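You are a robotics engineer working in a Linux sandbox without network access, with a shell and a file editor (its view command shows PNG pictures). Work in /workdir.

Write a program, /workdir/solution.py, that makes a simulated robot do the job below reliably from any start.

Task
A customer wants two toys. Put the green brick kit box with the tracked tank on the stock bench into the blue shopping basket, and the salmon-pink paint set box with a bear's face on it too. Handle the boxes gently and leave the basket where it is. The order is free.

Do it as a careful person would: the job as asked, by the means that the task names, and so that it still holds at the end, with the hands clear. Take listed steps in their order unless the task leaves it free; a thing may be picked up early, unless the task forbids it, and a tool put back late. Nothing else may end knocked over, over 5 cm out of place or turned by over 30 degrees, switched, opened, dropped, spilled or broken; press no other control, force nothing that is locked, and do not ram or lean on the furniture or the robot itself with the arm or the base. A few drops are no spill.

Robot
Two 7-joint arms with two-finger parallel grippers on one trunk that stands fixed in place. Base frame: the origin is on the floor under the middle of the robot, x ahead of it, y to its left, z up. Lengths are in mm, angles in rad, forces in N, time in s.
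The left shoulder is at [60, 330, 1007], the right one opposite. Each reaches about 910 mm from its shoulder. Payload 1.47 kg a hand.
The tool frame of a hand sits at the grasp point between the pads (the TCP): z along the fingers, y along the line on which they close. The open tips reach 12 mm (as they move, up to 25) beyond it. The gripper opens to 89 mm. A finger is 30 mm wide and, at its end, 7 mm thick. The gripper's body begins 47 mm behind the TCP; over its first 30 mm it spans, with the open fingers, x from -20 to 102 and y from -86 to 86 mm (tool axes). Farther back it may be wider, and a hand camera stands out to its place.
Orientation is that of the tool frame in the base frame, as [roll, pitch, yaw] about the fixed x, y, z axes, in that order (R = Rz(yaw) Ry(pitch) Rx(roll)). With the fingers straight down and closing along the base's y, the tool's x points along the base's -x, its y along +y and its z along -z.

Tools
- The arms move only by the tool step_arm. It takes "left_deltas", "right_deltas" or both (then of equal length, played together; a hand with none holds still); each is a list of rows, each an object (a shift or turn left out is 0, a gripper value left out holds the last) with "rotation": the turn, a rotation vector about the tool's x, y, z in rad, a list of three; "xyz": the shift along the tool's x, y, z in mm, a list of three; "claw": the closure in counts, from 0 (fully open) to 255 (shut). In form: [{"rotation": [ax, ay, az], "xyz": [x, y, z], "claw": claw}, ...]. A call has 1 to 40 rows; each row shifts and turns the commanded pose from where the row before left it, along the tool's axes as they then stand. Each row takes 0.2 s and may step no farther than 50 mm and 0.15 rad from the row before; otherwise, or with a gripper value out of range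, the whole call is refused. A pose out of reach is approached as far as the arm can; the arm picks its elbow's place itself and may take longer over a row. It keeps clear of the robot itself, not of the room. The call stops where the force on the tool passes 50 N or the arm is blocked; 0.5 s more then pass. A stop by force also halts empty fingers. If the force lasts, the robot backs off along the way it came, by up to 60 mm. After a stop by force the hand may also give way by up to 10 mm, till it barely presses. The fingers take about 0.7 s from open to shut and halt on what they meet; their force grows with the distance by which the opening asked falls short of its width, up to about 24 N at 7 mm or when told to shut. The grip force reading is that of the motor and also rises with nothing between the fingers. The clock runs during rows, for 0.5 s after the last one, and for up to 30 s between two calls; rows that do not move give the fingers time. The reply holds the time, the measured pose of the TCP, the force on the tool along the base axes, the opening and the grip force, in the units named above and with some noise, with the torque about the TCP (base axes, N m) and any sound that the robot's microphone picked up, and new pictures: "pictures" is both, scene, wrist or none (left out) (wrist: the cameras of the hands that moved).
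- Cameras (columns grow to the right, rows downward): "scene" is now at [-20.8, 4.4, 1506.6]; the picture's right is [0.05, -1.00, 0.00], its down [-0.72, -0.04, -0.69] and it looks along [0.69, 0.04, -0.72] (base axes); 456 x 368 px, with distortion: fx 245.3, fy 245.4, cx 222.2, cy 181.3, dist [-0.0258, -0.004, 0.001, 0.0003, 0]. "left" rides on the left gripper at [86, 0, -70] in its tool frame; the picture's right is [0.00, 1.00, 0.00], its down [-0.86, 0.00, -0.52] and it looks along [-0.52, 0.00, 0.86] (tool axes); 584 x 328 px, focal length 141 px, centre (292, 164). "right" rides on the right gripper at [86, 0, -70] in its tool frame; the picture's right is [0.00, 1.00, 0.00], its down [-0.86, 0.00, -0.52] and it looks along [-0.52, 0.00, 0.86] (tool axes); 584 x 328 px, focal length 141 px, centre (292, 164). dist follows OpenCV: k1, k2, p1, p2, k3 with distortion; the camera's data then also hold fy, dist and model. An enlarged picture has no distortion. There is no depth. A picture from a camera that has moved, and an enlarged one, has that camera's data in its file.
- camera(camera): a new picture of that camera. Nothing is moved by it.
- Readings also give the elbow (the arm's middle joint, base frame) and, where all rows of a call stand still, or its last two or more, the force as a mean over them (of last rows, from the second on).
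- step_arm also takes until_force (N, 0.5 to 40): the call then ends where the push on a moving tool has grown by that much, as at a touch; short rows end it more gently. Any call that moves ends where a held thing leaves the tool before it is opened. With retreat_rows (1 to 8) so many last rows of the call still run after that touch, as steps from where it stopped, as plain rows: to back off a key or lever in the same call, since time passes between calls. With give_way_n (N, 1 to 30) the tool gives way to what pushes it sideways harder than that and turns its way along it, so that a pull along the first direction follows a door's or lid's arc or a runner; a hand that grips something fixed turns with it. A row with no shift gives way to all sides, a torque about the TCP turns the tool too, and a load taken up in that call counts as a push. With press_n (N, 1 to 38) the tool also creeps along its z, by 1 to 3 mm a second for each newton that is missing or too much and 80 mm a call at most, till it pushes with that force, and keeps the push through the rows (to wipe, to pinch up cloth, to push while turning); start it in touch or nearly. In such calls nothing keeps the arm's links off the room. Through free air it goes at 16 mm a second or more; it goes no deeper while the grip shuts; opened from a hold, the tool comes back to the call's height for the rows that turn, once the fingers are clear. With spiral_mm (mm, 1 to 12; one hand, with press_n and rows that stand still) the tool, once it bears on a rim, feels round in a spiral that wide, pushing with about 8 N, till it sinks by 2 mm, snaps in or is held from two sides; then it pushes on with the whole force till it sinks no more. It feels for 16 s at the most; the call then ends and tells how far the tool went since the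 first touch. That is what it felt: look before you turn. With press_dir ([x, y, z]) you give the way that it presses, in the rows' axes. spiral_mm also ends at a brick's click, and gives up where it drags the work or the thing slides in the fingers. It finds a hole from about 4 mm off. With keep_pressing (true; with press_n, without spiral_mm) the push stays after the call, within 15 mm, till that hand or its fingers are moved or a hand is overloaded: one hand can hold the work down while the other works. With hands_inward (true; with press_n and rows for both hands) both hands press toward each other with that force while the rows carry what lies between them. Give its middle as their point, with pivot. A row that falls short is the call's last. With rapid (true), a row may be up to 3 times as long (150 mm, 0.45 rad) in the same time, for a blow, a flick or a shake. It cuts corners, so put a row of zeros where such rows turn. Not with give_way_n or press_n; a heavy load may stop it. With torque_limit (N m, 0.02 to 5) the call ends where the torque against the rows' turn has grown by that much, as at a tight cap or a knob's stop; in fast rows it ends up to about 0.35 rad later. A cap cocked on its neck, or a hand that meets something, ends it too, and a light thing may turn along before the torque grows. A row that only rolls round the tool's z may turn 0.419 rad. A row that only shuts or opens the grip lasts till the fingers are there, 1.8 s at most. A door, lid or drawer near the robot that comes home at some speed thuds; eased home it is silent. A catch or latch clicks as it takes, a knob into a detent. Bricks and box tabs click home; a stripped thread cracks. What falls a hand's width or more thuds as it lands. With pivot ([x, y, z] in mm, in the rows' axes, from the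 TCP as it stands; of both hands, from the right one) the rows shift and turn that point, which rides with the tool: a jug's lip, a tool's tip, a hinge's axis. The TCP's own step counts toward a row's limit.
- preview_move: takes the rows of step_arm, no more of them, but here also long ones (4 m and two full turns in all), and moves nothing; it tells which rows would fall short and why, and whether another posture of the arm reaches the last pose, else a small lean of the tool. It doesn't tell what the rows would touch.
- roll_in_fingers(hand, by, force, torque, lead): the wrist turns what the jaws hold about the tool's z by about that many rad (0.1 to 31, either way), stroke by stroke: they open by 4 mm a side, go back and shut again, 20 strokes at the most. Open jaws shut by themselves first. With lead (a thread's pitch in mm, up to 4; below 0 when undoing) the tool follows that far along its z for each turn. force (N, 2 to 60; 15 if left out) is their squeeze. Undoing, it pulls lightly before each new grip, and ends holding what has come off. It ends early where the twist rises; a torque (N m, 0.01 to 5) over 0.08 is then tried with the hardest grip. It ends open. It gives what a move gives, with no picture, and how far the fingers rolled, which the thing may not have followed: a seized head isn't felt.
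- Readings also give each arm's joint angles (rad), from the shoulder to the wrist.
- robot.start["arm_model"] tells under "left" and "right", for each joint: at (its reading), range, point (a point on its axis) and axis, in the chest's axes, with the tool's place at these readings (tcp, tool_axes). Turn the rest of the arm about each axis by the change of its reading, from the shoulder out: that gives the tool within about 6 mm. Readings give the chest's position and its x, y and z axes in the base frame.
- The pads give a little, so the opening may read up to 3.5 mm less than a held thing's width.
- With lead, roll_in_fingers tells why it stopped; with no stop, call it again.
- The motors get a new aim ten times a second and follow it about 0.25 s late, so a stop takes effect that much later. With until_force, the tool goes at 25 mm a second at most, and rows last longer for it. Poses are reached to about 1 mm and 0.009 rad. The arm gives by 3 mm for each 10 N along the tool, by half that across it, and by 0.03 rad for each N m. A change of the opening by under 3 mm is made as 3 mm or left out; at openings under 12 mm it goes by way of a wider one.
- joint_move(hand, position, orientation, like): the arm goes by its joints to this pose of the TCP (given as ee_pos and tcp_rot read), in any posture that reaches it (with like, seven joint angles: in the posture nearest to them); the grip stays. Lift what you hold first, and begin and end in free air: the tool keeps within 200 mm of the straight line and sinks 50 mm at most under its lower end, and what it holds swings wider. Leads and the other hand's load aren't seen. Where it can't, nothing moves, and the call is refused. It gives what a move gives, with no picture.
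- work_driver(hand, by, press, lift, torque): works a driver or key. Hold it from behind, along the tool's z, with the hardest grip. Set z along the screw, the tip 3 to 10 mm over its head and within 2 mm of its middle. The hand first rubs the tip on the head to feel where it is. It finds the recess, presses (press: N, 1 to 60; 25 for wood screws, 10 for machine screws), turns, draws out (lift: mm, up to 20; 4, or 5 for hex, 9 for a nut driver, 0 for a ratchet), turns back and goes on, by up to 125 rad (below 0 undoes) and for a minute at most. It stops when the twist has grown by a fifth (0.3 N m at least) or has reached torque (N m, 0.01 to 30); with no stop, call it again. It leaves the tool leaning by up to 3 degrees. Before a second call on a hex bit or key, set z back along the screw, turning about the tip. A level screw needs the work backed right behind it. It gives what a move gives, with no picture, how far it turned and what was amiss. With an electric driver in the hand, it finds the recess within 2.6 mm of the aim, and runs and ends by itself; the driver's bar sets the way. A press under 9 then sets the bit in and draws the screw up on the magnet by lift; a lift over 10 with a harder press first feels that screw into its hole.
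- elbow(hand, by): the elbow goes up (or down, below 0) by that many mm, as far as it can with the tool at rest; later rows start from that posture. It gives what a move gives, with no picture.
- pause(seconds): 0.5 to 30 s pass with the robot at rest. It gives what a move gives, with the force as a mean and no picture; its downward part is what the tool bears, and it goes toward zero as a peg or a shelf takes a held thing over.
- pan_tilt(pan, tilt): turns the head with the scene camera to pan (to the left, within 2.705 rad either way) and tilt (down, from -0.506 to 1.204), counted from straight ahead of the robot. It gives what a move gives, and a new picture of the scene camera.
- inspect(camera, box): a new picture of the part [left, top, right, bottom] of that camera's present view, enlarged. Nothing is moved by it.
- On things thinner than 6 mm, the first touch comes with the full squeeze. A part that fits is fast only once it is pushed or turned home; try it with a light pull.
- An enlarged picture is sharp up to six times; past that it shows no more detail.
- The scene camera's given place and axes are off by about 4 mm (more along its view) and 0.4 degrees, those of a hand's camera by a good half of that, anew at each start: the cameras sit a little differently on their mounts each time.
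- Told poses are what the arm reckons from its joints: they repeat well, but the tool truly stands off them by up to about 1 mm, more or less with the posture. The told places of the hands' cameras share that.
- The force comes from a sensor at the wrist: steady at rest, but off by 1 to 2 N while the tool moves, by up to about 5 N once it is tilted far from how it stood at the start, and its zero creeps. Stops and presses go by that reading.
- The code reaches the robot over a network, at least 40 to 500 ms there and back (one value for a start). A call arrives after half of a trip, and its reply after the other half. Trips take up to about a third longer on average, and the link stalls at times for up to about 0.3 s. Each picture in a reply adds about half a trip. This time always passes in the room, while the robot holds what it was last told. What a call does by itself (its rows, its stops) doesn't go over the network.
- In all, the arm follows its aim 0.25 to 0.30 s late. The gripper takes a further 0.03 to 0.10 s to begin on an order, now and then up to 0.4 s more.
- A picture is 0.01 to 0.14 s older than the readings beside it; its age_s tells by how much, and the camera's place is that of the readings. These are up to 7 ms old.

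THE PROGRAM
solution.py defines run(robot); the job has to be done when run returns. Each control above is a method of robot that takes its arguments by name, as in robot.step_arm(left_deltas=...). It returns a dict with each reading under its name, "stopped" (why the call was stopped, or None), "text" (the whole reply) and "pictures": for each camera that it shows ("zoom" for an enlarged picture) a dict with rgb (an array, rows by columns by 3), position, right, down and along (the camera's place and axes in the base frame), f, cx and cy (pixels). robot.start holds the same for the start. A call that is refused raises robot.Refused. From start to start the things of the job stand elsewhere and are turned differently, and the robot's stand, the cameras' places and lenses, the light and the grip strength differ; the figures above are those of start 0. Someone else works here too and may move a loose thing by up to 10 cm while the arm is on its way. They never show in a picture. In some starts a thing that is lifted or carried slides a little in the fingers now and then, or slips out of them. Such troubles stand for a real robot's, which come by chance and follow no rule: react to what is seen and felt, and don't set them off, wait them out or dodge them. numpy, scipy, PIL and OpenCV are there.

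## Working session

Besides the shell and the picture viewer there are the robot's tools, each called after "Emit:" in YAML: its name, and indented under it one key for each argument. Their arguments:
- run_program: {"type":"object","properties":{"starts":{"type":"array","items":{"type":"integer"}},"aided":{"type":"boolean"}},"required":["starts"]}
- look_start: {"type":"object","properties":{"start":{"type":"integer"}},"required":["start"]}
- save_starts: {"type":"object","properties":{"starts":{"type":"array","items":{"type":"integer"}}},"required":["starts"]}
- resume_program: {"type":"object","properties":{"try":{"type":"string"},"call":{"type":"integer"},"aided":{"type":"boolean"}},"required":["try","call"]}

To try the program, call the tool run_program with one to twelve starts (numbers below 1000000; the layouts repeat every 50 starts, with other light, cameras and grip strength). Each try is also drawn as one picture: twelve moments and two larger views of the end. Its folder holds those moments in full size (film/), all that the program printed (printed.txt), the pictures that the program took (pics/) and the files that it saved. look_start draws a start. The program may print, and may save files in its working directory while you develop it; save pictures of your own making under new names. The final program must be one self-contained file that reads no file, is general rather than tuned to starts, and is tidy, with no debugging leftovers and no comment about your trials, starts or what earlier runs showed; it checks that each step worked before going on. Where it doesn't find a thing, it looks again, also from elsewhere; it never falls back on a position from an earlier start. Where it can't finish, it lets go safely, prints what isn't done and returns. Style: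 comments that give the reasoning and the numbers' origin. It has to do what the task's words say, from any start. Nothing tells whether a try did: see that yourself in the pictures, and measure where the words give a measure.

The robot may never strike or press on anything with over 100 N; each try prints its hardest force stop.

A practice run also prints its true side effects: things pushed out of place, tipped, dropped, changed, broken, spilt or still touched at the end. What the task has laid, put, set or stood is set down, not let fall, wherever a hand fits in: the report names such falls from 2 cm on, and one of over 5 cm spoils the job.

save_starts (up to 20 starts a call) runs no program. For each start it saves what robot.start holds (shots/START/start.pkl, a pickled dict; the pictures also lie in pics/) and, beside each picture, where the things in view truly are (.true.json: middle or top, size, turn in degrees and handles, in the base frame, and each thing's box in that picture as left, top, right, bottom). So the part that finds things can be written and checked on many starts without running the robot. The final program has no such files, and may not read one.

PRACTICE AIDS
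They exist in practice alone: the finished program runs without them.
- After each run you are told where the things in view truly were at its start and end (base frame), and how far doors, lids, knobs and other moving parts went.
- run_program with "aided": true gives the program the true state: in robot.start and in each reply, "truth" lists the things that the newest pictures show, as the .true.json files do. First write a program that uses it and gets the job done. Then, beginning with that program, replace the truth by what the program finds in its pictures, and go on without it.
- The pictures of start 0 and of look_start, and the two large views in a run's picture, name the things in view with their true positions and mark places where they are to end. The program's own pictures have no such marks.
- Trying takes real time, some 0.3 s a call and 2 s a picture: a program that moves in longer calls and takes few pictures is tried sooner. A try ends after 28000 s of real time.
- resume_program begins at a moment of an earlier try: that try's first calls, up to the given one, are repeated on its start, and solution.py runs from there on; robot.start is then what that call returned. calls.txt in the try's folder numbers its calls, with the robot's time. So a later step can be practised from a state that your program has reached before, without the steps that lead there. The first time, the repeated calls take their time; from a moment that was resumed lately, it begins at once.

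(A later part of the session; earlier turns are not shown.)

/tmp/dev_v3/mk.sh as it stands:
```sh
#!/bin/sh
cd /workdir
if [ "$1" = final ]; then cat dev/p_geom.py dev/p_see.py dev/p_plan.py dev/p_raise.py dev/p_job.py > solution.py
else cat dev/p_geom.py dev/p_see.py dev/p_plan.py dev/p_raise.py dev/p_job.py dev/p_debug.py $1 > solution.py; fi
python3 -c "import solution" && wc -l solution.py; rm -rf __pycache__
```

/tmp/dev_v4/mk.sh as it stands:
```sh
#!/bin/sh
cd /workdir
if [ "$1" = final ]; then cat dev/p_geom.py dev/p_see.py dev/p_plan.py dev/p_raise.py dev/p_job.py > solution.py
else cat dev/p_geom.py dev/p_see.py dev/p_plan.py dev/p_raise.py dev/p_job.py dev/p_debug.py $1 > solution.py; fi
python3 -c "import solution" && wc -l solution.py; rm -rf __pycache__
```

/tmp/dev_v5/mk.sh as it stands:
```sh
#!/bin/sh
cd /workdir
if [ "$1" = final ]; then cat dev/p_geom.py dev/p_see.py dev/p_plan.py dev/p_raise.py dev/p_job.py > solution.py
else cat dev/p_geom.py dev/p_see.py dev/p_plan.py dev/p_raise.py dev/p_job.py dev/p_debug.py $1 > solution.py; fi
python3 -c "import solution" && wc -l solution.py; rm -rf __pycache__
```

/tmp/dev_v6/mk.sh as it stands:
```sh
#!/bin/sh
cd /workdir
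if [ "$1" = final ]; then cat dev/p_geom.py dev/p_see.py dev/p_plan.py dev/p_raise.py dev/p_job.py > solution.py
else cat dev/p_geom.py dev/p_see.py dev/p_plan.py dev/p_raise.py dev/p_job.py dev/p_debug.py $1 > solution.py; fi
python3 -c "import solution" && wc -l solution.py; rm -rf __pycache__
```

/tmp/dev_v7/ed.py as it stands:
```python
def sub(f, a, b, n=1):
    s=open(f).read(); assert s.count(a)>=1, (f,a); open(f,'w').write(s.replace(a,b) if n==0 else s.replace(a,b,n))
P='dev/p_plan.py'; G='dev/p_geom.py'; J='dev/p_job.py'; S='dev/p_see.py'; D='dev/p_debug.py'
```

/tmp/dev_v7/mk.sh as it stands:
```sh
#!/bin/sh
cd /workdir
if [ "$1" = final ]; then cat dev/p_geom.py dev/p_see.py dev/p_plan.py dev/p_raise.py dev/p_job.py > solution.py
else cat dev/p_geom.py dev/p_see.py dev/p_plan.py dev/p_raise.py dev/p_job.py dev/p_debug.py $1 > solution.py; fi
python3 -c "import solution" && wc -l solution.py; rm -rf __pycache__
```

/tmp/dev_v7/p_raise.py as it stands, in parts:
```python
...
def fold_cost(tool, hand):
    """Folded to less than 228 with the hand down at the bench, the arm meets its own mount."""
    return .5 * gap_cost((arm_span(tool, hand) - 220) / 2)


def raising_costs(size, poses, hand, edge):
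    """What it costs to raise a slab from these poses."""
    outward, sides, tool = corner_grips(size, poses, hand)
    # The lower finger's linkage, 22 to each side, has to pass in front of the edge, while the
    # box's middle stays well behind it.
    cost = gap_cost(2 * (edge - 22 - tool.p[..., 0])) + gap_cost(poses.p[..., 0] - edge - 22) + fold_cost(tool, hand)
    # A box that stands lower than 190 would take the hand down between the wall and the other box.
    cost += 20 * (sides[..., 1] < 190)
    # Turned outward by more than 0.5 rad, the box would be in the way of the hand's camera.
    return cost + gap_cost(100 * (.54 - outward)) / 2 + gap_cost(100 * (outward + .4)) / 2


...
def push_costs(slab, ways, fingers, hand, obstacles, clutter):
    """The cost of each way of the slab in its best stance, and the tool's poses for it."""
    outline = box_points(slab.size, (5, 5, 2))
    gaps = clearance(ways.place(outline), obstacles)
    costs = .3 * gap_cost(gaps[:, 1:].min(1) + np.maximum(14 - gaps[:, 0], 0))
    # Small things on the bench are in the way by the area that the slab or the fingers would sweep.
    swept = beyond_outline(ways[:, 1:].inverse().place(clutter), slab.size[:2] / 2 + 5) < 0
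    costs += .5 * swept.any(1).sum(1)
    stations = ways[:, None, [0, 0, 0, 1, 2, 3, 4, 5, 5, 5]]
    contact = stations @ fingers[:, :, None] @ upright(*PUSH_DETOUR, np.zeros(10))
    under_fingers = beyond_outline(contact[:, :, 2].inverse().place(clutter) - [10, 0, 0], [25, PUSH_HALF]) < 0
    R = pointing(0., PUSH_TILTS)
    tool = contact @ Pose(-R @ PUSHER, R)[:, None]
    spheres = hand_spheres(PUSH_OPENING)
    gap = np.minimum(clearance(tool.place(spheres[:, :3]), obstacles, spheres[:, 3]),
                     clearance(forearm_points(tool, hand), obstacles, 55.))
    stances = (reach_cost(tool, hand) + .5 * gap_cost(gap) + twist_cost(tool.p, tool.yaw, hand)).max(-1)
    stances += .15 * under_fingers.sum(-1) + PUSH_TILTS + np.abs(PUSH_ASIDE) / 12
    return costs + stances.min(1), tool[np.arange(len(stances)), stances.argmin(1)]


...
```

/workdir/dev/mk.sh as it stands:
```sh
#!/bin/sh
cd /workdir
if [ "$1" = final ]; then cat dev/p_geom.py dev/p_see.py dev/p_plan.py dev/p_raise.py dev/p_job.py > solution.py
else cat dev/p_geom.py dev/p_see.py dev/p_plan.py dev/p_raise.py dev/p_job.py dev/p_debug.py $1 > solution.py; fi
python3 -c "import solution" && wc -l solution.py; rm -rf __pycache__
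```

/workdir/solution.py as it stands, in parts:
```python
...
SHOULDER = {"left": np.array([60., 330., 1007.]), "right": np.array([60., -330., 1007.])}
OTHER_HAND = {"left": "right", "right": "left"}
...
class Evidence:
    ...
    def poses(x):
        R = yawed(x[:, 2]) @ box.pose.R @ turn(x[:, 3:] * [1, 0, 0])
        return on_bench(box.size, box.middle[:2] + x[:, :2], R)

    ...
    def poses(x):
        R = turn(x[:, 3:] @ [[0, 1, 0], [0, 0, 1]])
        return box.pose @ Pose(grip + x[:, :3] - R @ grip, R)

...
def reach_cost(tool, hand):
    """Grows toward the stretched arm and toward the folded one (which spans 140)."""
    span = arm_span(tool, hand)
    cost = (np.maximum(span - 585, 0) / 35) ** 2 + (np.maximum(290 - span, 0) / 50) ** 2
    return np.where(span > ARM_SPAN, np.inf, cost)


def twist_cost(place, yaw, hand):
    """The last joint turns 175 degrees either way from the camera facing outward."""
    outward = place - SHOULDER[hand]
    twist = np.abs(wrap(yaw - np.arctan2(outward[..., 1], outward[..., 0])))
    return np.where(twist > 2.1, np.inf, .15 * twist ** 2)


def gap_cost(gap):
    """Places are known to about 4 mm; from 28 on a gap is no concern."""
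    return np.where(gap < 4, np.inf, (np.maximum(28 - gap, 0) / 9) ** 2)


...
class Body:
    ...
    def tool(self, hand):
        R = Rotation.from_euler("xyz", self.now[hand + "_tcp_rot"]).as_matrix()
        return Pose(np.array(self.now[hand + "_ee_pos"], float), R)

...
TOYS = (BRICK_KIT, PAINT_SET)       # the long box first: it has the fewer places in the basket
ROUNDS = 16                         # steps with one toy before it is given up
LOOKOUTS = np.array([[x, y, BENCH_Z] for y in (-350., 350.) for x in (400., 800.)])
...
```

```bash
cd /workdir; export OMP_NUM_THREADS=1; cat > /tmp/e1.py <<'E'
exec(open('dev/ed.py').read()); R='dev/p_raise.py'
sub(R,'''def raising_costs(size, poses, hand, edge):''','''def crossing_cost(tool, hand):
    """The other arm, parked, takes up the 330 around its shoulder."""
    return gap_cost(np.linalg.norm((tool.p - SHOULDER[OTHER_HAND[hand]])[..., :2], axis=-1) - 330)


def raising_costs(size, poses, hand, edge):''')
sub(R,'''    stances = (reach_cost(tool, hand) + .5 * gap_cost(gap) + twist_cost(tool.p, tool.yaw, hand)).max(-1)
''','''    arm = reach_cost(tool, hand) + twist_cost(tool.p, tool.yaw, hand) + crossing_cost(tool, hand)
    stances = (arm + .5 * gap_cost(gap)).max(-1)
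''')
sub(R,'''    cost = gap_cost(2 * (edge - 22 - tool.p[..., 0])) + gap_cost(poses.p[..., 0] - edge - 22) + fold_cost(tool, hand)
''','''    cost = gap_cost(2 * (edge - 22 - tool.p[..., 0])) + gap_cost(poses.p[..., 0] - edge - 22)
    cost += fold_cost(tool, hand) + crossing_cost(tool, hand)
''')
sub(J,'ROUNDS = 16 ','ROUNDS = 21 ')
E
python3 /tmp/e1.py; dev/mk.sh final; awk 'length>120{print FILENAME": "FNR": "length}' solution.py; cat dev/t_falls2.py | head -50
```

```text
1392 solution.py
# boxes fallen flat anywhere between their place and the basket: is there a way to stand them up?
import sys,os,pickle,time; import numpy as np
exec(''.join(open(f).read() for f in ('dev/p_geom.py','dev/p_see.py','dev/p_plan.py',os.environ.get('RAISE','dev/p_raise.py'))))
from multiprocessing import Pool
np.set_printoptions(precision=0,suppress=True)
LAY,CL=pickle.load(open('dev/layouts.pkl','rb'))
FLOOR=np.array([[x,y,800.] for x in range(320,1000,10) for y in range(600,700,10)])
def cases():
    for n,(b,k,p) in sorted(LAY.items()):
        rng=np.random.default_rng(n); basket=Basket(upright(k[0],k[1],FLOOR_Z,np.radians(k[2])))
        for j,(toy,t) in enumerate(((BRICK_KIT,b),(PAINT_SET,p),(PAINT_SET,p))):
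            size=np.array(toy.size); t=np.array([*t[:2],0]); home=unit(np.array([60,np.sign(t[1])*330,0])-t)
            for _ in range(50):
                c=t+home*rng.uniform(0,120); c=c+(basket.pose.p-c)*[1,1,0]*rng.uniform(0,.5)+np.append(rng.normal(0,70,2),0); yaw=rng.uniform(0,np.pi)
                for i in range(200):
                    box=Box(toy,size,on_bench(size,c,yawed(yaw)@FLAT))
                    if basket.beyond_wall(box.pose.place(box_points(size,(9,2,9)))).min()>12: break
                    c=c+2*unit((c-basket.pose.p)*[1,1,0])
                cl=np.concatenate([CL+[0,min(0,b[1]+322)*.7,0],FLOOR])
                if i<40 and 330<c[0]<1000 and c[1]<520 and not (beyond_outline(as_slab(box).pose.local(cl),size[[0,2]]/2)<-10).any(): break
            else: continue
            other=[Box(PAINT_SET,np.array(PAINT_SET.size),upright(p[0],p[1],BENCH_Z,np.radians(p[2])))] if toy is BRICK_KIT else []
            yield f'{n}{toy.colour[0]}{j}',box,[replace(basket,solid=True)]+other,cl
def work(a):
    name,box,obs,cl=a
    t0=time.time(); slab=as_slab(box); cl=cl[np.abs(cl[:,1]-box.middle[1])<400]
    if len(cl)==0: cl=np.zeros((1,3))
    cost=min(min(best_push(slab,hand,obs,299,cl)[1],raising_costs(slab.size,slab.pose,hand,299)) for hand in SHOULDER)
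    return name,cost if cost<EFFORT_LIMIT else np.inf,time.time()-t0,box.middle[:2],obs[0].pose.p[:2],np.degrees(obs[0].pose.yaw)
if __name__=='__main__':
    R=Pool(2).map(work,list(cases()),1); pickle.dump(R,open(sys.argv[1],'wb'))
    for c in 'gs':
        r=[x for x in R if c in x[0]]
        print(c,len(r),f'solved {sum(np.isfinite(x[1]) for x in r)} tmax {max(x[2] for x in r):.0f} '+' '.join(f'{x[0]}{x[3]}/{x[4]}{x[5]:.0f}' for x in r if not np.isfinite(x[1])))
```

```bash
cd /workdir; ls runs | sed 's/.*start//' | sort -n | uniq | tr '\n' ' '; cp -r dev /tmp/dev_v8
```

```text
0 1 2 3 4 5 6 7 8 9 10 11 12 13 14 15 20 21 22 23 24 25 26 27 28 29 30 31 32 33 34 35 36 37 38 39 40 41 42 43 44 45 46 47 48 49 50 52 54 55 56 57 58 59 60 61 62 63 70 71 83 89 100 101 102 103 104 105 106 108 110 112 113 114 115 116 117 118 150 151 152 153 154 155 156 157 158 159 160 161 162 164 166 201 203 207 209 210 211 212 213 214 215 216 217 218 219 253 257 264 401 402 403 405 406 407 408 412 443 445 453 456 459 462 468 469 480 481 
```

Emit:
run_program:
  starts: [1000,1001,1002,1003,1004,1005,1006,1007,1008,1009]

```text
start 1000: the program ran to its end; ended at 165 s after 62 calls; force stops 0; side effects: none; picture: runs/053_start1000/film.png
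truly, at the start (base frame, mm): brick kit box middle [568.0, -272.0, 900.0], turned -178.0 degrees; shopping basket middle [819.0, -45.0, 908.0], turned 179.0 degrees; craft kit box middle [695.0, 316.0, 905.0], turned 19.0 degrees; right basket handle middle [653.0, -42.0, 1021.0], turned to -0.0 degrees (shut 0.0, open 97.0)
truly, at the end (base frame, mm): brick kit box middle [820.0, -80.0, 903.0], turned -173.0 degrees; shopping basket middle [819.0, -45.0, 908.0], turned 179.0 degrees; craft kit box middle [761.0, 9.0, 908.0], turned -2.0 degrees
truly, parts that move: right basket handle turns from 0 (shut) to 97 (open) degrees: -0 at the start, -0 to -0 on the way, -0 at the end; left basket handle turns from 0 (shut) to 97 (open) degrees: -0 at the start, -0 to -0 on the way, -0 at the end; top bench drawer unit drawer slides from 0 (shut) to 475 (open) mm: 0 at the start, 0 to 0 on the way, 0 at the end

start 1001: the program ran to its end; ended at 180 s after 60 calls; force stops 0; side effects: none; picture: runs/053_start1001/film.png
truly, at the start (base frame, mm): brick kit box middle [843.0, -351.0, 900.0], turned 164.0 degrees; shopping basket middle [526.0, -27.0, 908.0], turned 178.0 degrees; craft kit box middle [464.0, 338.0, 905.0], turned -14.0 degrees; right basket handle middle [360.0, -20.0, 1021.0], turned to -0.0 degrees (shut 0.0, open 97.0); left basket handle middle [692.0, -34.0, 1021.0], turned to -0.0 degrees (shut 0.0, open 97.0)
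truly, at the end (base frame, mm): brick kit box middle [532.0, -61.0, 903.0], turned 178.0 degrees; shopping basket middle [526.0, -27.0, 908.0], turned 178.0 degrees; craft kit box middle [513.0, 28.0, 908.0], turned -2.0 degrees
truly, parts that move: right basket handle turns from 0 (shut) to 97 (open) degrees: -0 at the start, -0 to -0 on the way, -0 at the end; left basket handle turns from 0 (shut) to 97 (open) degrees: -0 at the start, -0 to -0 on the way, -0 at the end; top bench drawer unit drawer slides from 0 (shut) to 475 (open) mm: 0 at the start, 0 to 0 on the way, 0 at the end

start 1002: the program ran to its end; ended at 258 s after 85 calls; force stops 0; side effects: none; picture: runs/053_start1002/film.png
truly, at the start (base frame, mm): brick kit box middle [729.0, -336.0, 900.0], turned -150.0 degrees; shopping basket middle [650.0, -50.0, 908.0], turned 0.0 degrees; craft kit box middle [629.0, 210.0, 905.0], turned 104.0 degrees; left basket handle middle [484.0, -50.0, 1021.0], turned to -0.0 degrees (shut 0.0, open 97.0)
truly, at the end (base frame, mm): brick kit box middle [652.0, -85.0, 903.0], turned -172.0 degrees; shopping basket middle [650.0, -50.0, 908.0], turned 0.0 degrees; craft kit box middle [596.0, 4.0, 908.0], turned -180.0 degrees
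truly, parts that move: left basket handle turns from 0 (shut) to 97 (open) degrees: -0 at the start, -0 to -0 on the way, -0 at the end; right basket handle turns from 0 (shut) to 97 (open) degrees: -0 at the start, -0 to -0 on the way, -0 at the end; top bench drawer unit drawer slides from 0 (shut) to 475 (open) mm: 0 at the start, 0 to 0 on the way, 0 at the end
Looking again: the brick kit box didn't come up

start 1003: the program ran to its end; ended at 176 s after 60 calls; force stops 0; side effects: none; picture: runs/053_start1003/film.png
truly, at the start (base frame, mm): brick kit box middle [482.0, -221.0, 900.0], turned 180.0 degrees; shopping basket middle [739.0, 139.0, 908.0], turned 77.0 degrees; craft kit box middle [473.0, 292.0, 905.0], turned 81.0 degrees
truly, at the end (base frame, mm): brick kit box middle [760.0, 124.0, 903.0], turned -118.0 degrees; shopping basket middle [739.0, 139.0, 908.0], turned 77.0 degrees; craft kit box middle [708.0, 221.0, 908.0], turned 62.0 degrees
truly, parts that move: left basket handle turns from 0 (shut) to 97 (open) degrees: -0 at the start, -0 to -0 on the way, -0 at the end; right basket handle turns from 0 (shut) to 97 (open) degrees: -0 at the start, -0 to -0 on the way, -0 at the end; top bench drawer unit drawer slides from 0 (shut) to 475 (open) mm: 0 at the start, 0 to 0 on the way, 0 at the end

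start 1004: the program ran to its end; ended at 217 s after 80 calls; force stops 0; side effects: none; picture: runs/053_start1004/film.png
truly, at the start (base frame, mm): brick kit box middle [685.0, -273.0, 900.0], turned 158.0 degrees; shopping basket middle [799.0, 26.0, 908.0], turned 5.0 degrees; craft kit box middle [698.0, 399.0, 905.0], turned -14.0 degrees
truly, at the end (base frame, mm): brick kit box middle [798.0, -13.0, 903.0], turned -174.0 degrees; shopping basket middle [799.0, 26.0, 908.0], turned 5.0 degrees; craft kit box middle [736.0, 71.0, 908.0], turned 5.0 degrees
truly, parts that move: left basket handle turns from 0 (shut) to 97 (open) degrees: -0 at the start, -0 to -0 on the way, -0 at the end; right basket handle turns from 0 (shut) to 97 (open) degrees: -0 at the start, -0 to -0 on the way, -0 at the end; top bench drawer unit drawer slides from 0 (shut) to 475 (open) mm: 0 at the start, 0 to 0 on the way, 0 at the end
Looking again: the brick kit box slipped out

start 1005: the program ran to its end; ended at 160 s after 60 calls; force stops 0; side effects: none; picture: runs/053_start1005/film.png
truly, at the start (base frame, mm): brick kit box middle [375.0, -364.0, 900.0], turned -174.0 degrees; shopping basket middle [570.0, -4.0, 908.0], turned -6.0 degrees; craft kit box middle [668.0, 330.0, 905.0], turned 19.0 degrees; left basket handle middle [405.0, 13.0, 1021.0], turned to -0.0 degrees (shut 0.0, open 97.0); right basket handle middle [735.0, -21.0, 1021.0], turned to -0.0 degrees (shut 0.0, open 97.0)
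truly, at the end (base frame, mm): brick kit box middle [565.0, -39.0, 903.0], turned -178.0 degrees; shopping basket middle [570.0, -4.0, 908.0], turned -6.0 degrees; craft kit box middle [522.0, 51.0, 908.0], turned -6.0 degrees
truly, parts that move: left basket handle turns from 0 (shut) to 97 (open) degrees: -0 at the start, -0 to -0 on the way, -0 at the end; right basket handle turns from 0 (shut) to 97 (open) degrees: -0 at the start, -0 to -0 on the way, -0 at the end; top bench drawer unit drawer slides from 0 (shut) to 475 (open) mm: 0 at the start, 0 to 0 on the way, 0 at the end

start 1006: the program ran to its end; ended at 171 s after 62 calls; force stops 0; side effects: none; picture: runs/053_start1006/film.png
truly, at the start (base frame, mm): brick kit box middle [575.0, -329.0, 900.0], turned 3.0 degrees; shopping basket middle [717.0, -45.0, 908.0], turned 178.0 degrees; craft kit box middle [596.0, 220.0, 905.0], turned -115.0 degrees; right basket handle middle [551.0, -40.0, 1021.0], turned to -0.0 degrees (shut 0.0, open 97.0)
truly, at the end (base frame, mm): brick kit box middle [714.0, -81.0, 903.0], turned -2.0 degrees; shopping basket middle [717.0, -45.0, 908.0], turned 178.0 degrees; craft kit box middle [660.0, 6.0, 908.0], turned -1.0 degrees
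truly, parts that move: right basket handle turns from 0 (shut) to 97 (open) degrees: -0 at the start, -0 to -0 on the way, -0 at the end; left basket handle turns from 0 (shut) to 97 (open) degrees: -0 at the start, -0 to -0 on the way, -0 at the end; top bench drawer unit drawer slides from 0 (shut) to 475 (open) mm: 0 at the start, 0 to 0 on the way, 0 at the end

start 1007: the program ran to its end; ended at 300 s after 102 calls; force stops 0; side effects: none; picture: runs/053_start1007/film.png
truly, at the start (base frame, mm): brick kit box middle [478.0, -302.0, 900.0], turned -141.0 degrees; shopping basket middle [878.0, 14.0, 908.0], turned 88.0 degrees; craft kit box middle [458.0, 249.0, 905.0], turned 170.0 degrees
truly, at the end (base frame, mm): brick kit box middle [884.0, -21.0, 903.0], turned -124.0 degrees; shopping basket middle [883.0, 14.0, 908.0], turned 86.0 degrees; craft kit box middle [873.0, 134.0, 908.0], turned -169.0 degrees
truly, parts that move: left basket handle turns from 0 (shut) to 97 (open) degrees: -0 at the start, -0 to -0 on the way, -0 at the end; right basket handle turns from 0 (shut) to 97 (open) degrees: -0 at the start, -0 to -0 on the way, -0 at the end; top bench drawer unit drawer slides from 0 (shut) to 475 (open) mm: 0 at the start, 0 to 0 on the way, 0 at the end
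Looking again: the paint set box slipped out
Looking again: the paint set box slipped out

start 1008: the program ran to its end; ended at 286 s after 88 calls; force stops 0; side effects: none; picture: runs/053_start1008/film.png
truly, at the start (base frame, mm): brick kit box middle [480.0, -346.0, 900.0], turned 25.0 degrees; shopping basket middle [650.0, -50.0, 908.0], turned 0.0 degrees; craft kit box middle [604.0, 418.0, 905.0], turned -30.0 degrees; left basket handle middle [484.0, -50.0, 1021.0], turned to -0.0 degrees (shut 0.0, open 97.0)
truly, at the end (base frame, mm): brick kit box middle [566.0, -426.0, 854.0], turned 22.0 degrees; shopping basket middle [650.0, -50.0, 908.0], turned 0.0 degrees; craft kit box middle [592.0, 14.0, 908.0], turned 0.0 degrees
truly, parts that move: left basket handle turns from 0 (shut) to 97 (open) degrees: -0 at the start, -0 to -0 on the way, -0 at the end; right basket handle turns from 0 (shut) to 97 (open) degrees: -0 at the start, -0 to -0 on the way, -0 at the end; top bench drawer unit drawer slides from 0 (shut) to 475 (open) mm: 0 at the start, 0 to 0 on the way, 0 at the end
Looking again: the brick kit box slipped out
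Looking again: the brick kit box rests on something that a push would drag along
Looking again: the brick kit box rests on something that a push would drag along
Looking again: the brick kit box rests on something that a push would drag along
Looking again: the paint set box slipped out
Not done: the brick kit box is not in the basket.

start 1009: the program ran to its end; ended at 316 s after 103 calls; force stops 0; side effects: none; picture: runs/053_start1009/film.png
truly, at the start (base frame, mm): brick kit box middle [816.0, -257.0, 900.0], turned 3.0 degrees; shopping basket middle [680.0, -10.0, 908.0], turned -5.0 degrees; craft kit box middle [620.0, 247.0, 905.0], turned 146.0 degrees; left basket handle middle [515.0, 3.0, 1021.0], turned to -0.0 degrees (shut 0.0, open 97.0)
truly, at the end (base frame, mm): brick kit box middle [674.0, -45.0, 903.0], turned -4.0 degrees; shopping basket middle [680.0, -10.0, 908.0], turned -5.0 degrees; craft kit box middle [628.0, 46.0, 908.0], turned 176.0 degrees
truly, parts that move: left basket handle turns from 0 (shut) to 97 (open) degrees: -0 at the start, -0 to -0 on the way, -0 at the end; right basket handle turns from 0 (shut) to 97 (open) degrees: -0 at the start, -0 to -0 on the way, -0 at the end; top bench drawer unit drawer slides from 0 (shut) to 475 (open) mm: 0 at the start, 0 to 0 on the way, 0 at the end
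Looking again: the brick kit box slipped out
Looking again: the brick kit box has slid to the fingers' ends
```

View /workdir/runs/053_start1008/film.png

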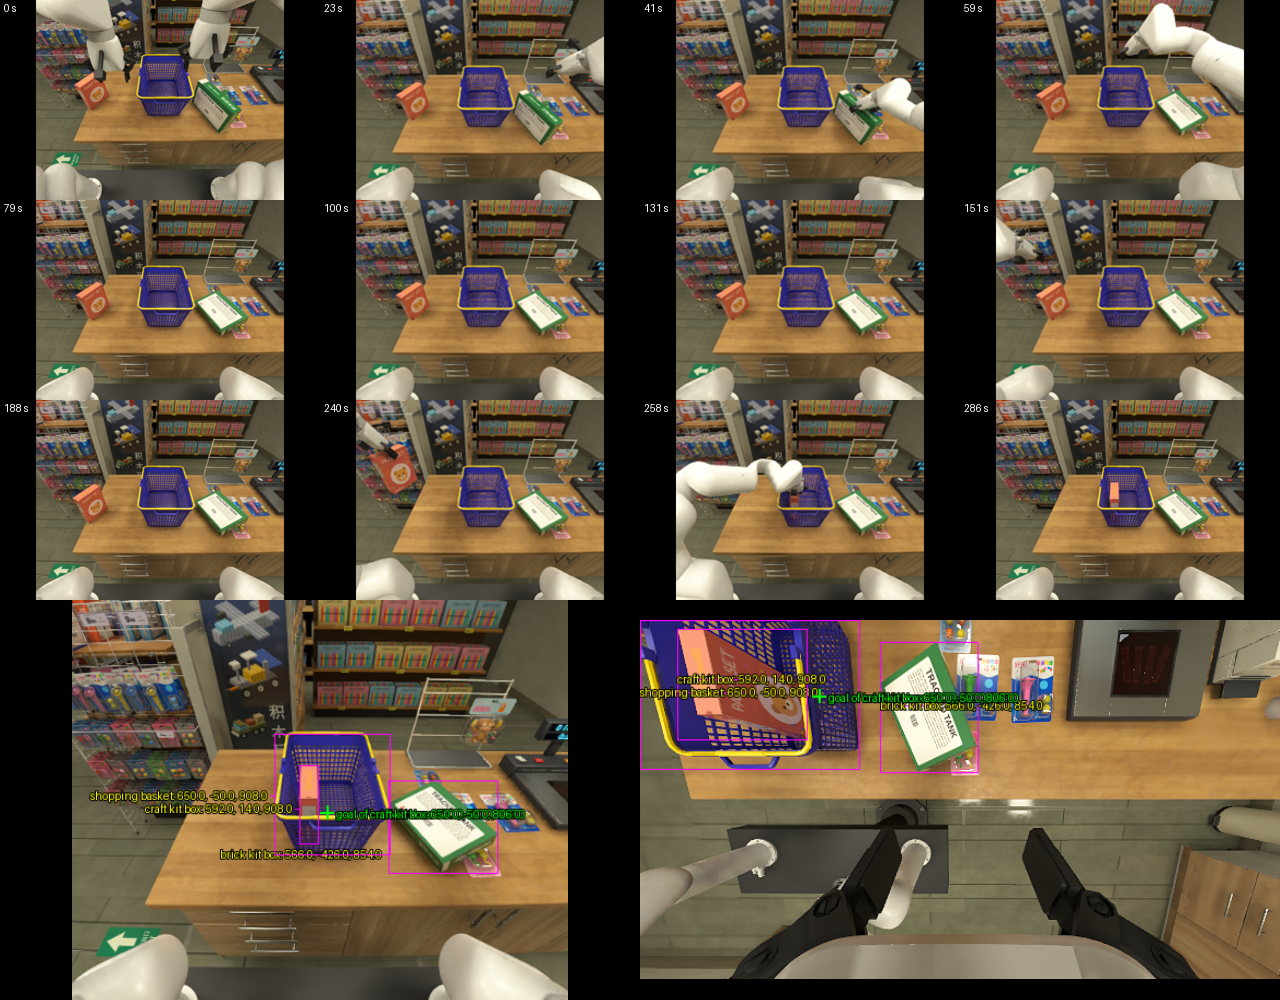

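```bash
cd /workdir; ls runs/053_start1008 runs/053_start1008/pics runs/053_start1008/film; cut -c1-200 runs/053_start1008/calls.txt | head -50
```

```text
runs/053_start1008:
calls.txt
film
film.png
pics
printed.txt
solution.py

runs/053_start1008/film:
00_0s.png
01_23s.png
02_41s.png
03_59s.png
04_79s.png
05_100s.png
06_131s.png
07_151s.png
08_188s.png
09_240s.png
10_258s.png
11_286s.png

runs/053_start1008/pics:
000_left.json
000_left.png
000_right.json
000_right.png
000_scene.json
000_scene.png
004_scene.json
004_scene.png
006_right.json
006_right.png
009_right.json
009_right.png
012_right.json
012_right.png
017_right.json
017_right.png
019_right.json
019_right.png
023_right.json
023_right.png
026_scene.json
026_scene.png
030_right.json
030_right.png
033_right.json
033_right.png
036_scene.json
036_scene.png
038_right.json
038_right.png
041_right.json
041_right.png
044_scene.json
044_scene.png
046_right.json
046_right.png
049_right.json
049_right.png
052_scene.json
052_scene.png
054_left.json
054_left.png
057_left.json
057_left.png
060_left.json
060_left.png
064_left.json
064_left.png
066_left.json
066_left.png
073_scene.json
073_scene.png
075_left.json
075_left.png
078_left.json
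078_left.png
081_left.json
081_left.png
085_left.json
085_left.png
087_left.json
087_left.png
091_left.json
091_left.png
093_left.json
093_left.png
094_scene.json
094_scene.png
095_left.json
095_left.png
104_scene.json
104_scene.png
106_left.json
106_left.png
1 3.1 s joint_move
2 5.9 s joint_move
3 7.0 s pan_tilt
4 11.8 s step_arm
5 11.9 s camera
6 23.2 s step_arm
7 23.3 s camera
8 35.4 s step_arm
9 35.5 s camera
10 36.5 s step_arm
11 37.5 s step_arm
12 40.6 s step_arm
13 40.7 s camera
14 42.5 s step_arm
15 42.5 s camera
16 43.8 s step_arm
17 47.1 s step_arm
18 47.2 s camera
19 48.6 s step_arm
20 50.5 s joint_move
21 51.6 s pan_tilt
22 54.2 s step_arm
23 58.5 s step_arm
24 58.6 s camera
25 70.8 s step_arm
26 70.9 s camera
27 77.9 s joint_move
28 78.9 s pan_tilt
29 83.7 s step_arm
30 83.7 s camera
31 93.5 s step_arm
32 93.5 s camera
33 99.8 s joint_move
34 100.9 s pan_tilt
35 105.6 s step_arm
36 105.7 s camera
37 119.8 s step_arm
38 119.8 s camera
39 130.7 s joint_move
40 131.7 s pan_tilt
41 136.9 s step_arm
42 137.0 s camera
43 150.9 s step_arm
44 150.9 s camera
45 170.8 s step_arm
46 170.9 s camera
47 172.2 s step_arm
48 173.3 s step_arm
49 176.5 s step_arm
50 176.5 s camera
```

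Emit:
run_program:
  starts: [1010,1011,1012,1013,1014,1015,1016,1017,1018,1019,1020,1021]

```text
start 1010: the program ran to its end; ended at 168 s after 60 calls; force stops 0; side effects: none; picture: runs/054_start1010/film.png
truly, at the start (base frame, mm): brick kit box middle [734.0, -266.0, 900.0], turned -159.0 degrees; shopping basket middle [650.0, 0.0, 908.0], turned 0.0 degrees; craft kit box middle [713.0, 294.0, 905.0], turned 80.0 degrees; left basket handle middle [484.0, 0.0, 1021.0], turned to -0.0 degrees (shut 0.0, open 97.0)
truly, at the end (base frame, mm): brick kit box middle [641.0, -38.0, 903.0], turned 180.0 degrees; shopping basket middle [650.0, 0.0, 908.0], turned 0.0 degrees; craft kit box middle [603.0, 51.0, 908.0], turned 0.0 degrees
truly, parts that move: left basket handle turns from 0 (shut) to 97 (open) degrees: -0 at the start, -0 to -0 on the way, -0 at the end; right basket handle turns from 0 (shut) to 97 (open) degrees: -0 at the start, -0 to -0 on the way, -0 at the end; top bench drawer unit drawer slides from 0 (shut) to 475 (open) mm: 0 at the start, 0 to 0 on the way, 0 at the end

start 1011: the program ran to its end; ended at 188 s after 62 calls; force stops 0; side effects: none; picture: runs/054_start1011/film.png
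truly, at the start (base frame, mm): brick kit box middle [603.0, -379.0, 900.0], turned -17.0 degrees; shopping basket middle [607.0, -17.0, 908.0], turned 175.0 degrees; craft kit box middle [412.0, 287.0, 905.0], turned -74.0 degrees; right basket handle middle [442.0, -2.0, 1021.0], turned to -0.0 degrees (shut 0.0, open 97.0)
truly, at the end (base frame, mm): brick kit box middle [610.0, -57.0, 903.0], turned -5.0 degrees; shopping basket middle [607.0, -17.0, 908.0], turned 175.0 degrees; craft kit box middle [555.0, 37.0, 908.0], turned -5.0 degrees
truly, parts that move: right basket handle turns from 0 (shut) to 97 (open) degrees: -0 at the start, -0 to -0 on the way, -0 at the end; left basket handle turns from 0 (shut) to 97 (open) degrees: -0 at the start, -0 to -0 on the way, -0 at the end; top bench drawer unit drawer slides from 0 (shut) to 475 (open) mm: 0 at the start, 0 to 0 on the way, 0 at the end

start 1012: the program ran to its end; ended at 288 s after 101 calls; force stops 0; side effects: none; picture: runs/054_start1012/film.png
truly, at the start (base frame, mm): brick kit box middle [401.0, -437.0, 900.0], turned -8.0 degrees; shopping basket middle [559.0, -58.0, 908.0], turned 4.0 degrees; craft kit box middle [441.0, 206.0, 905.0], turned -141.0 degrees; left basket handle middle [394.0, -70.0, 1021.0], turned to -0.0 degrees (shut 0.0, open 97.0); right basket handle middle [724.0, -46.0, 1021.0], turned to -0.0 degrees (shut 0.0, open 97.0)
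truly, at the end (base frame, mm): brick kit box middle [558.0, -105.0, 903.0], turned 4.0 degrees; shopping basket middle [559.0, -58.0, 908.0], turned 4.0 degrees; craft kit box middle [505.0, -22.0, 908.0], turned -176.0 degrees
truly, parts that move: left basket handle turns from 0 (shut) to 97 (open) degrees: -0 at the start, -0 to -0 on the way, -0 at the end; right basket handle turns from 0 (shut) to 97 (open) degrees: -0 at the start, -0 to -0 on the way, -0 at the end; top bench drawer unit drawer slides from 0 (shut) to 475 (open) mm: 0 at the start, 0 to 0 on the way, 0 at the end
Looking again: the brick kit box slipped out
Looking again: the fingers missed the brick kit box

start 1013: the program ran to its end; ended at 432 s after 159 calls; force stops 0; side effects: none; picture: runs/054_start1013/film.png
truly, at the start (base frame, mm): brick kit box middle [723.0, -333.0, 900.0], turned 20.0 degrees; shopping basket middle [665.0, -54.0, 908.0], turned -8.0 degrees; craft kit box middle [784.0, 198.0, 905.0], turned 12.0 degrees; left basket handle middle [501.0, -30.0, 1021.0], turned to -0.0 degrees (shut 0.0, open 97.0)
truly, at the end (base frame, mm): brick kit box middle [656.0, -92.0, 903.0], turned -8.0 degrees; shopping basket middle [665.0, -54.0, 908.0], turned -8.0 degrees; craft kit box middle [614.0, 5.0, 908.0], turned -8.0 degrees
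truly, parts that move: left basket handle turns from 0 (shut) to 97 (open) degrees: -0 at the start, -0 to -0 on the way, -0 at the end; right basket handle turns from 0 (shut) to 97 (open) degrees: -0 at the start, -0 to -0 on the way, -0 at the end; top bench drawer unit drawer slides from 0 (shut) to 475 (open) mm: 0 at the start, 0 to 0 on the way, 0 at the end
Looking again: the brick kit box slipped out
Looking again: the brick kit box slipped out
Looking again: the paint set box slipped out
Looking again: the paint set box didn't come up
Looking again: the paint set box slipped out

start 1014: the program ran to its end; ended at 166 s after 60 calls; force stops 0; side effects: none; picture: runs/054_start1014/film.png
truly, at the start (base frame, mm): brick kit box middle [772.0, -294.0, 900.0], turned -169.0 degrees; shopping basket middle [772.0, 111.0, 908.0], turned -83.0 degrees; craft kit box middle [489.0, 284.0, 905.0], turned -26.0 degrees; left basket handle middle [751.0, 275.0, 1021.0], turned to -0.0 degrees (shut 0.0, open 97.0)
truly, at the end (base frame, mm): brick kit box middle [783.0, 89.0, 903.0], turned -113.0 degrees; shopping basket middle [772.0, 111.0, 908.0], turned -83.0 degrees; craft kit box middle [700.0, 182.0, 908.0], turned -83.0 degrees
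truly, parts that move: left basket handle turns from 0 (shut) to 97 (open) degrees: -0 at the start, -0 to -0 on the way, -0 at the end; right basket handle turns from 0 (shut) to 97 (open) degrees: -0 at the start, -0 to -0 on the way, -0 at the end; top bench drawer unit drawer slides from 0 (shut) to 475 (open) mm: 0 at the start, 0 to 0 on the way, 0 at the end; second bench drawer unit drawer slides from 0 (shut) to 475 (open) mm: 0 at the start, 0 to 0 on the way, 0 at the end

start 1015: the program ran to its end; ended at 416 s after 168 calls; force stops 0; side effects: none; picture: runs/054_start1015/film.png
truly, at the start (base frame, mm): brick kit box middle [663.0, -287.0, 900.0], turned 170.0 degrees; shopping basket middle [700.0, -50.0, 908.0], turned 0.0 degrees; craft kit box middle [481.0, 326.0, 905.0], turned 98.0 degrees; left basket handle middle [534.0, -50.0, 1021.0], turned to -0.0 degrees (shut 0.0, open 97.0)
truly, at the end (base frame, mm): brick kit box middle [696.0, -87.0, 903.0], turned -172.0 degrees; shopping basket middle [700.0, -50.0, 908.0], turned 0.0 degrees; craft kit box middle [643.0, 5.0, 908.0], turned -180.0 degrees
truly, parts that move: left basket handle turns from 0 (shut) to 97 (open) degrees: -0 at the start, -0 to -0 on the way, -0 at the end; right basket handle turns from 0 (shut) to 97 (open) degrees: -0 at the start, -0 to -0 on the way, -0 at the end; top bench drawer unit drawer slides from 0 (shut) to 475 (open) mm: 0 at the start, 0 to 0 on the way, 0 at the end
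Looking again: the brick kit box didn't come up
Looking again: the brick kit box slipped out
Looking again: the brick kit box didn't come up
Looking again: the brick kit box didn't come up
Looking again: the paint set box didn't come up

start 1016: the program ran to its end; ended at 196 s after 60 calls; force stops 0; side effects: none; picture: runs/054_start1016/film.png
truly, at the start (base frame, mm): brick kit box middle [561.0, -201.0, 900.0], turned -13.0 degrees; shopping basket middle [397.0, 170.0, 908.0], turned -87.0 degrees; craft kit box middle [754.0, 319.0, 905.0], turned -67.0 degrees; right basket handle middle [407.0, 4.0, 1021.0], turned to -0.0 degrees (shut 0.0, open 97.0); left basket handle middle [387.0, 335.0, 1021.0], turned to -0.0 degrees (shut 0.0, open 97.0)
truly, at the end (base frame, mm): brick kit box middle [361.0, 165.0, 903.0], turned 101.0 degrees; shopping basket middle [397.0, 170.0, 908.0], turned -87.0 degrees; craft kit box middle [445.0, 233.0, 908.0], turned -86.0 degrees; left basket handle middle [387.0, 335.0, 1021.0], turned to -0.0 degrees (shut 0.0, open 97.0)
truly, parts that move: right basket handle turns from 0 (shut) to 97 (open) degrees: -0 at the start, -0 to -0 on the way, -0 at the end; left basket handle turns from 0 (shut) to 97 (open) degrees: -0 at the start, -0 to -0 on the way, -0 at the end; top bench drawer unit drawer slides from 0 (shut) to 475 (open) mm: 0 at the start, 0 to 0 on the way, 0 at the end

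start 1017: the program ran to its end; ended at 176 s after 60 calls; force stops 0; side effects: none; picture: runs/054_start1017/film.png
truly, at the start (base frame, mm): brick kit box middle [741.0, -322.0, 900.0], turned -39.0 degrees; shopping basket middle [605.0, -24.0, 908.0], turned 177.0 degrees; craft kit box middle [545.0, 345.0, 905.0], turned -31.0 degrees; right basket handle middle [439.0, -15.0, 1021.0], turned to -0.0 degrees (shut 0.0, open 97.0)
truly, at the end (base frame, mm): brick kit box middle [600.0, -59.0, 903.0], turned 4.0 degrees; shopping basket middle [605.0, -24.0, 908.0], turned 177.0 degrees; craft kit box middle [554.0, 31.0, 908.0], turned -3.0 degrees
truly, parts that move: right basket handle turns from 0 (shut) to 97 (open) degrees: -0 at the start, -0 to -0 on the way, -0 at the end; left basket handle turns from 0 (shut) to 97 (open) degrees: -0 at the start, -0 to -0 on the way, -0 at the end; top bench drawer unit drawer slides from 0 (shut) to 475 (open) mm: 0 at the start, 0 to 0 on the way, 0 at the end

start 1018: the program ran to its end; ended at 170 s after 60 calls; force stops 0; side effects: none; picture: runs/054_start1018/film.png
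truly, at the start (base frame, mm): brick kit box middle [506.0, -297.0, 900.0], turned 159.0 degrees; shopping basket middle [632.0, 26.0, 908.0], turned -4.0 degrees; craft kit box middle [506.0, 263.0, 905.0], turned 171.0 degrees; left basket handle middle [466.0, 37.0, 1021.0], turned to -0.0 degrees (shut 0.0, open 97.0)
truly, at the end (base frame, mm): brick kit box middle [636.0, -12.0, 903.0], turned -176.0 degrees; shopping basket middle [632.0, 26.0, 908.0], turned -4.0 degrees; craft kit box middle [572.0, 80.0, 908.0], turned 177.0 degrees
truly, parts that move: left basket handle turns from 0 (shut) to 97 (open) degrees: -0 at the start, -0 to -0 on the way, -0 at the end; right basket handle turns from 0 (shut) to 97 (open) degrees: -0 at the start, -0 to -0 on the way, -0 at the end; top bench drawer unit drawer slides from 0 (shut) to 475 (open) mm: 0 at the start, 0 to 0 on the way, 0 at the end

start 1019: the program ran to its end; ended at 169 s after 62 calls; force stops 0; side effects: none; picture: runs/054_start1019/film.png
truly, at the start (base frame, mm): brick kit box middle [591.0, -451.0, 900.0], turned -7.0 degrees; shopping basket middle [683.0, -69.0, 908.0], turned 177.0 degrees; craft kit box middle [670.0, 293.0, 905.0], turned -79.0 degrees; right basket handle middle [517.0, -61.0, 1021.0], turned to -0.0 degrees (shut 0.0, open 97.0)
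truly, at the end (base frame, mm): brick kit box middle [683.0, -104.0, 903.0], turned 5.0 degrees; shopping basket middle [683.0, -69.0, 908.0], turned 177.0 degrees; craft kit box middle [625.0, -15.0, 908.0], turned -3.0 degrees
truly, parts that move: right basket handle turns from 0 (shut) to 97 (open) degrees: -0 at the start, -0 to -0 on the way, -0 at the end; left basket handle turns from 0 (shut) to 97 (open) degrees: -0 at the start, -0 to -0 on the way, -0 at the end; top bench drawer unit drawer slides from 0 (shut) to 475 (open) mm: 0 at the start, 0 to 0 on the way, 0 at the end

start 1020: the program ran to its end; ended at 303 s after 109 calls; force stops 0; side effects: none; picture: runs/054_start1020/film.png
truly, at the start (base frame, mm): brick kit box middle [560.0, -403.0, 900.0], turned 17.0 degrees; shopping basket middle [577.0, -52.0, 908.0], turned -1.0 degrees; craft kit box middle [555.0, 304.0, 905.0], turned -138.0 degrees; left basket handle middle [411.0, -51.0, 1021.0], turned to -0.0 degrees (shut 0.0, open 97.0)
truly, at the end (base frame, mm): brick kit box middle [581.0, -88.0, 903.0], turned -1.0 degrees; shopping basket middle [577.0, -52.0, 908.0], turned -1.0 degrees; craft kit box middle [516.0, -21.0, 908.0], turned 179.0 degrees
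truly, parts that move: left basket handle turns from 0 (shut) to 97 (open) degrees: -0 at the start, -0 to -0 on the way, -0 at the end; right basket handle turns from 0 (shut) to 97 (open) degrees: -0 at the start, -0 to -0 on the way, -0 at the end; top bench drawer unit drawer slides from 0 (shut) to 475 (open) mm: 0 at the start, 0 to 0 on the way, 0 at the end
Looking again: the brick kit box slipped out
Looking again: the brick kit box slipped out
Looking again: the paint set box slipped out
Looking again: the paint set box slipped out

start 1021: the program ran to its end; ended at 250 s after 99 calls; force stops 0; side effects: none; picture: runs/054_start1021/film.png
truly, at the start (base frame, mm): brick kit box middle [788.0, -295.0, 900.0], turned 161.0 degrees; shopping basket middle [650.0, -50.0, 908.0], turned 0.0 degrees; craft kit box middle [551.0, 190.0, 905.0], turned 154.0 degrees; left basket handle middle [484.0, -50.0, 1021.0], turned to -0.0 degrees (shut 0.0, open 97.0)
truly, at the end (base frame, mm): brick kit box middle [646.0, -102.0, 903.0], turned -180.0 degrees; shopping basket middle [650.0, -50.0, 908.0], turned 0.0 degrees; craft kit box middle [587.0, -10.0, 908.0], turned -179.0 degrees
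truly, parts that move: left basket handle turns from 0 (shut) to 97 (open) degrees: -0 at the start, -0 to -0 on the way, -0 at the end; right basket handle turns from 0 (shut) to 97 (open) degrees: -0 at the start, -0 to -0 on the way, -0 at the end; top bench drawer unit drawer slides from 0 (shut) to 475 (open) mm: 0 at the start, 0 to 0 on the way, 0 at the end; second bench drawer unit drawer slides from 0 (shut) to 475 (open) mm: 0 at the start, 0 to 0 on the way, 0 at the end
Looking again: the brick kit box slipped out
Looking again: the brick kit box slipped out
```

View /workdir/runs/054_start1015/film.png

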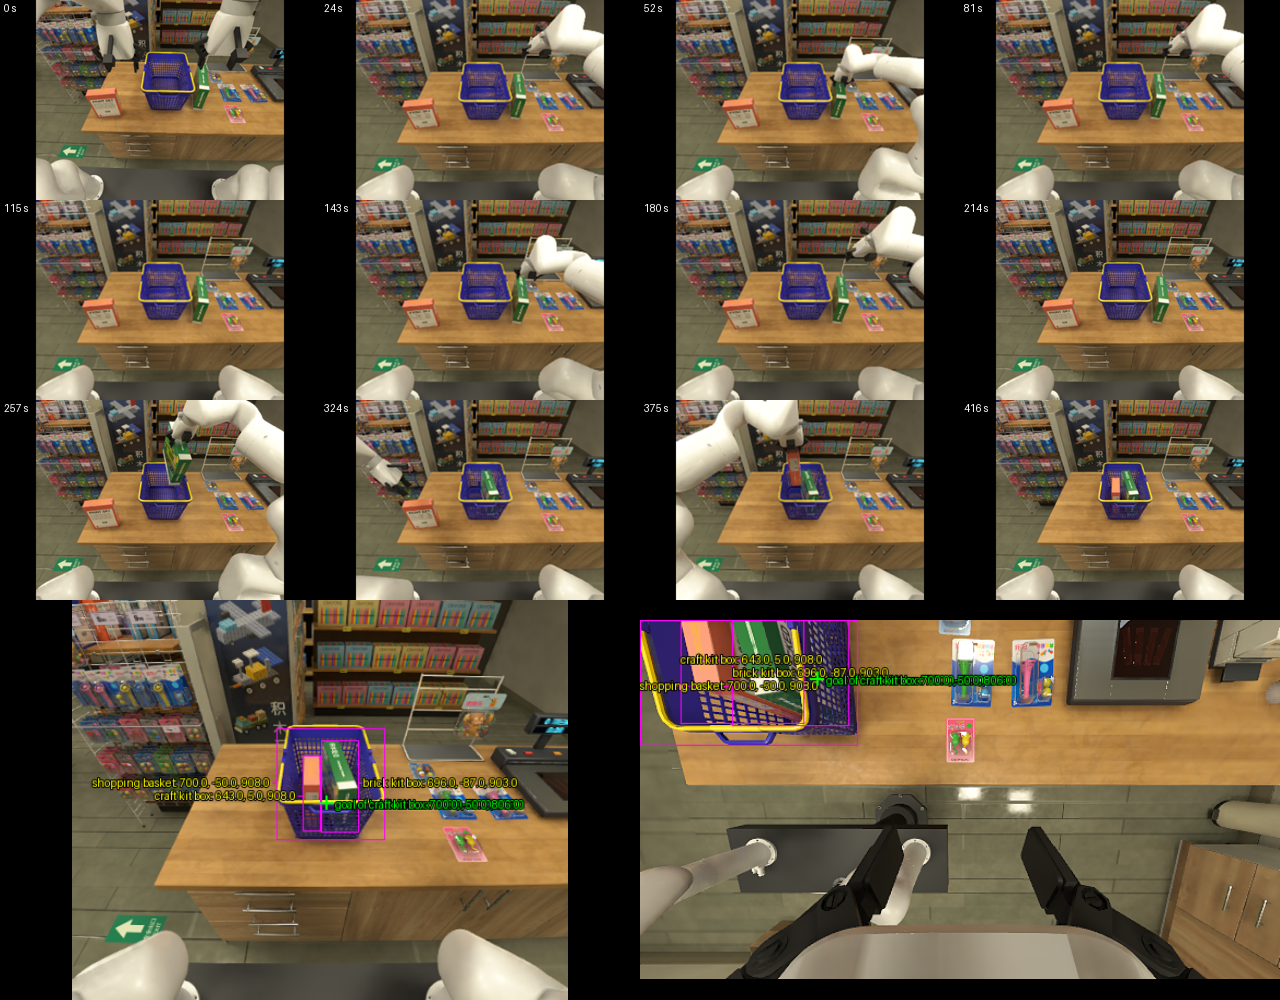

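```bash
cd /workdir; cp solution.py /tmp/final_v8.py; dev/mk.sh
```

```text
1454 solution.py
```

Emit:
run_program:
  starts: [1015,1020,1012]
  aided: true

```text
start 1015: the program ran to its end; ended at 695 s after 246 calls; force stops 0; side effects: craft pink on the floor; picture: runs/055_start1015/film.png
truly, at the start (base frame, mm): brick kit box middle [663.0, -287.0, 900.0], turned 170.0 degrees; shopping basket middle [700.0, -50.0, 908.0], turned 0.0 degrees; craft kit box middle [481.0, 326.0, 905.0], turned 98.0 degrees; left basket handle middle [534.0, -50.0, 1021.0], turned to -0.0 degrees (shut 0.0, open 97.0)
truly, at the end (base frame, mm): brick kit box middle [696.0, -101.0, 903.0], turned 180.0 degrees; shopping basket middle [700.0, -50.0, 908.0], turned 0.0 degrees; craft kit box middle [70.0, 448.0, 26.0], turned -120.0 degrees
truly, parts that move: left basket handle turns from 0 (shut) to 97 (open) degrees: -0 at the start, -0 to -0 on the way, -0 at the end; right basket handle turns from 0 (shut) to 97 (open) degrees: -0 at the start, -0 to -0 on the way, -0 at the end; top bench drawer unit drawer slides from 0 (shut) to 475 (open) mm: 0 at the start, 0 to 0 on the way, 0 at the end

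start 1020: the program ran to its end; ended at 211 s after 80 calls; force stops 0; side effects: none; picture: runs/055_start1020/film.png
truly, at the start (base frame, mm): brick kit box middle [560.0, -403.0, 900.0], turned 17.0 degrees; shopping basket middle [577.0, -52.0, 908.0], turned -1.0 degrees; craft kit box middle [555.0, 304.0, 905.0], turned -138.0 degrees; left basket handle middle [411.0, -51.0, 1021.0], turned to -0.0 degrees (shut 0.0, open 97.0)
truly, at the end (base frame, mm): brick kit box middle [581.0, -88.0, 903.0], turned -1.0 degrees; shopping basket middle [577.0, -52.0, 908.0], turned -1.0 degrees; craft kit box middle [518.0, 2.0, 908.0], turned 179.0 degrees
truly, parts that move: left basket handle turns from 0 (shut) to 97 (open) degrees: -0 at the start, -0 to -0 on the way, -0 at the end; right basket handle turns from 0 (shut) to 97 (open) degrees: -0 at the start, -0 to -0 on the way, -0 at the end; top bench drawer unit drawer slides from 0 (shut) to 475 (open) mm: 0 at the start, 0 to 0 on the way, 0 at the end

start 1012: the program ran to its end; ended at 382 s after 137 calls; force stops 0; side effects: none; picture: runs/055_start1012/film.png
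truly, at the start (base frame, mm): brick kit box middle [401.0, -437.0, 900.0], turned -8.0 degrees; shopping basket middle [559.0, -58.0, 908.0], turned 4.0 degrees; craft kit box middle [441.0, 206.0, 905.0], turned -141.0 degrees; left basket handle middle [394.0, -70.0, 1021.0], turned to -0.0 degrees (shut 0.0, open 97.0); right basket handle middle [724.0, -46.0, 1021.0], turned to -0.0 degrees (shut 0.0, open 97.0)
truly, at the end (base frame, mm): brick kit box middle [570.0, -92.0, 903.0], turned 12.0 degrees; shopping basket middle [559.0, -58.0, 908.0], turned 4.0 degrees; craft kit box middle [500.0, -11.0, 908.0], turned -176.0 degrees
truly, parts that move: left basket handle turns from 0 (shut) to 97 (open) degrees: -0 at the start, -0 to -0 on the way, -0 at the end; right basket handle turns from 0 (shut) to 97 (open) degrees: -0 at the start, -0 to -0 on the way, -0 at the end; top bench drawer unit drawer slides from 0 (shut) to 475 (open) mm: 0 at the start, 0 to 0 on the way, 0 at the end
```

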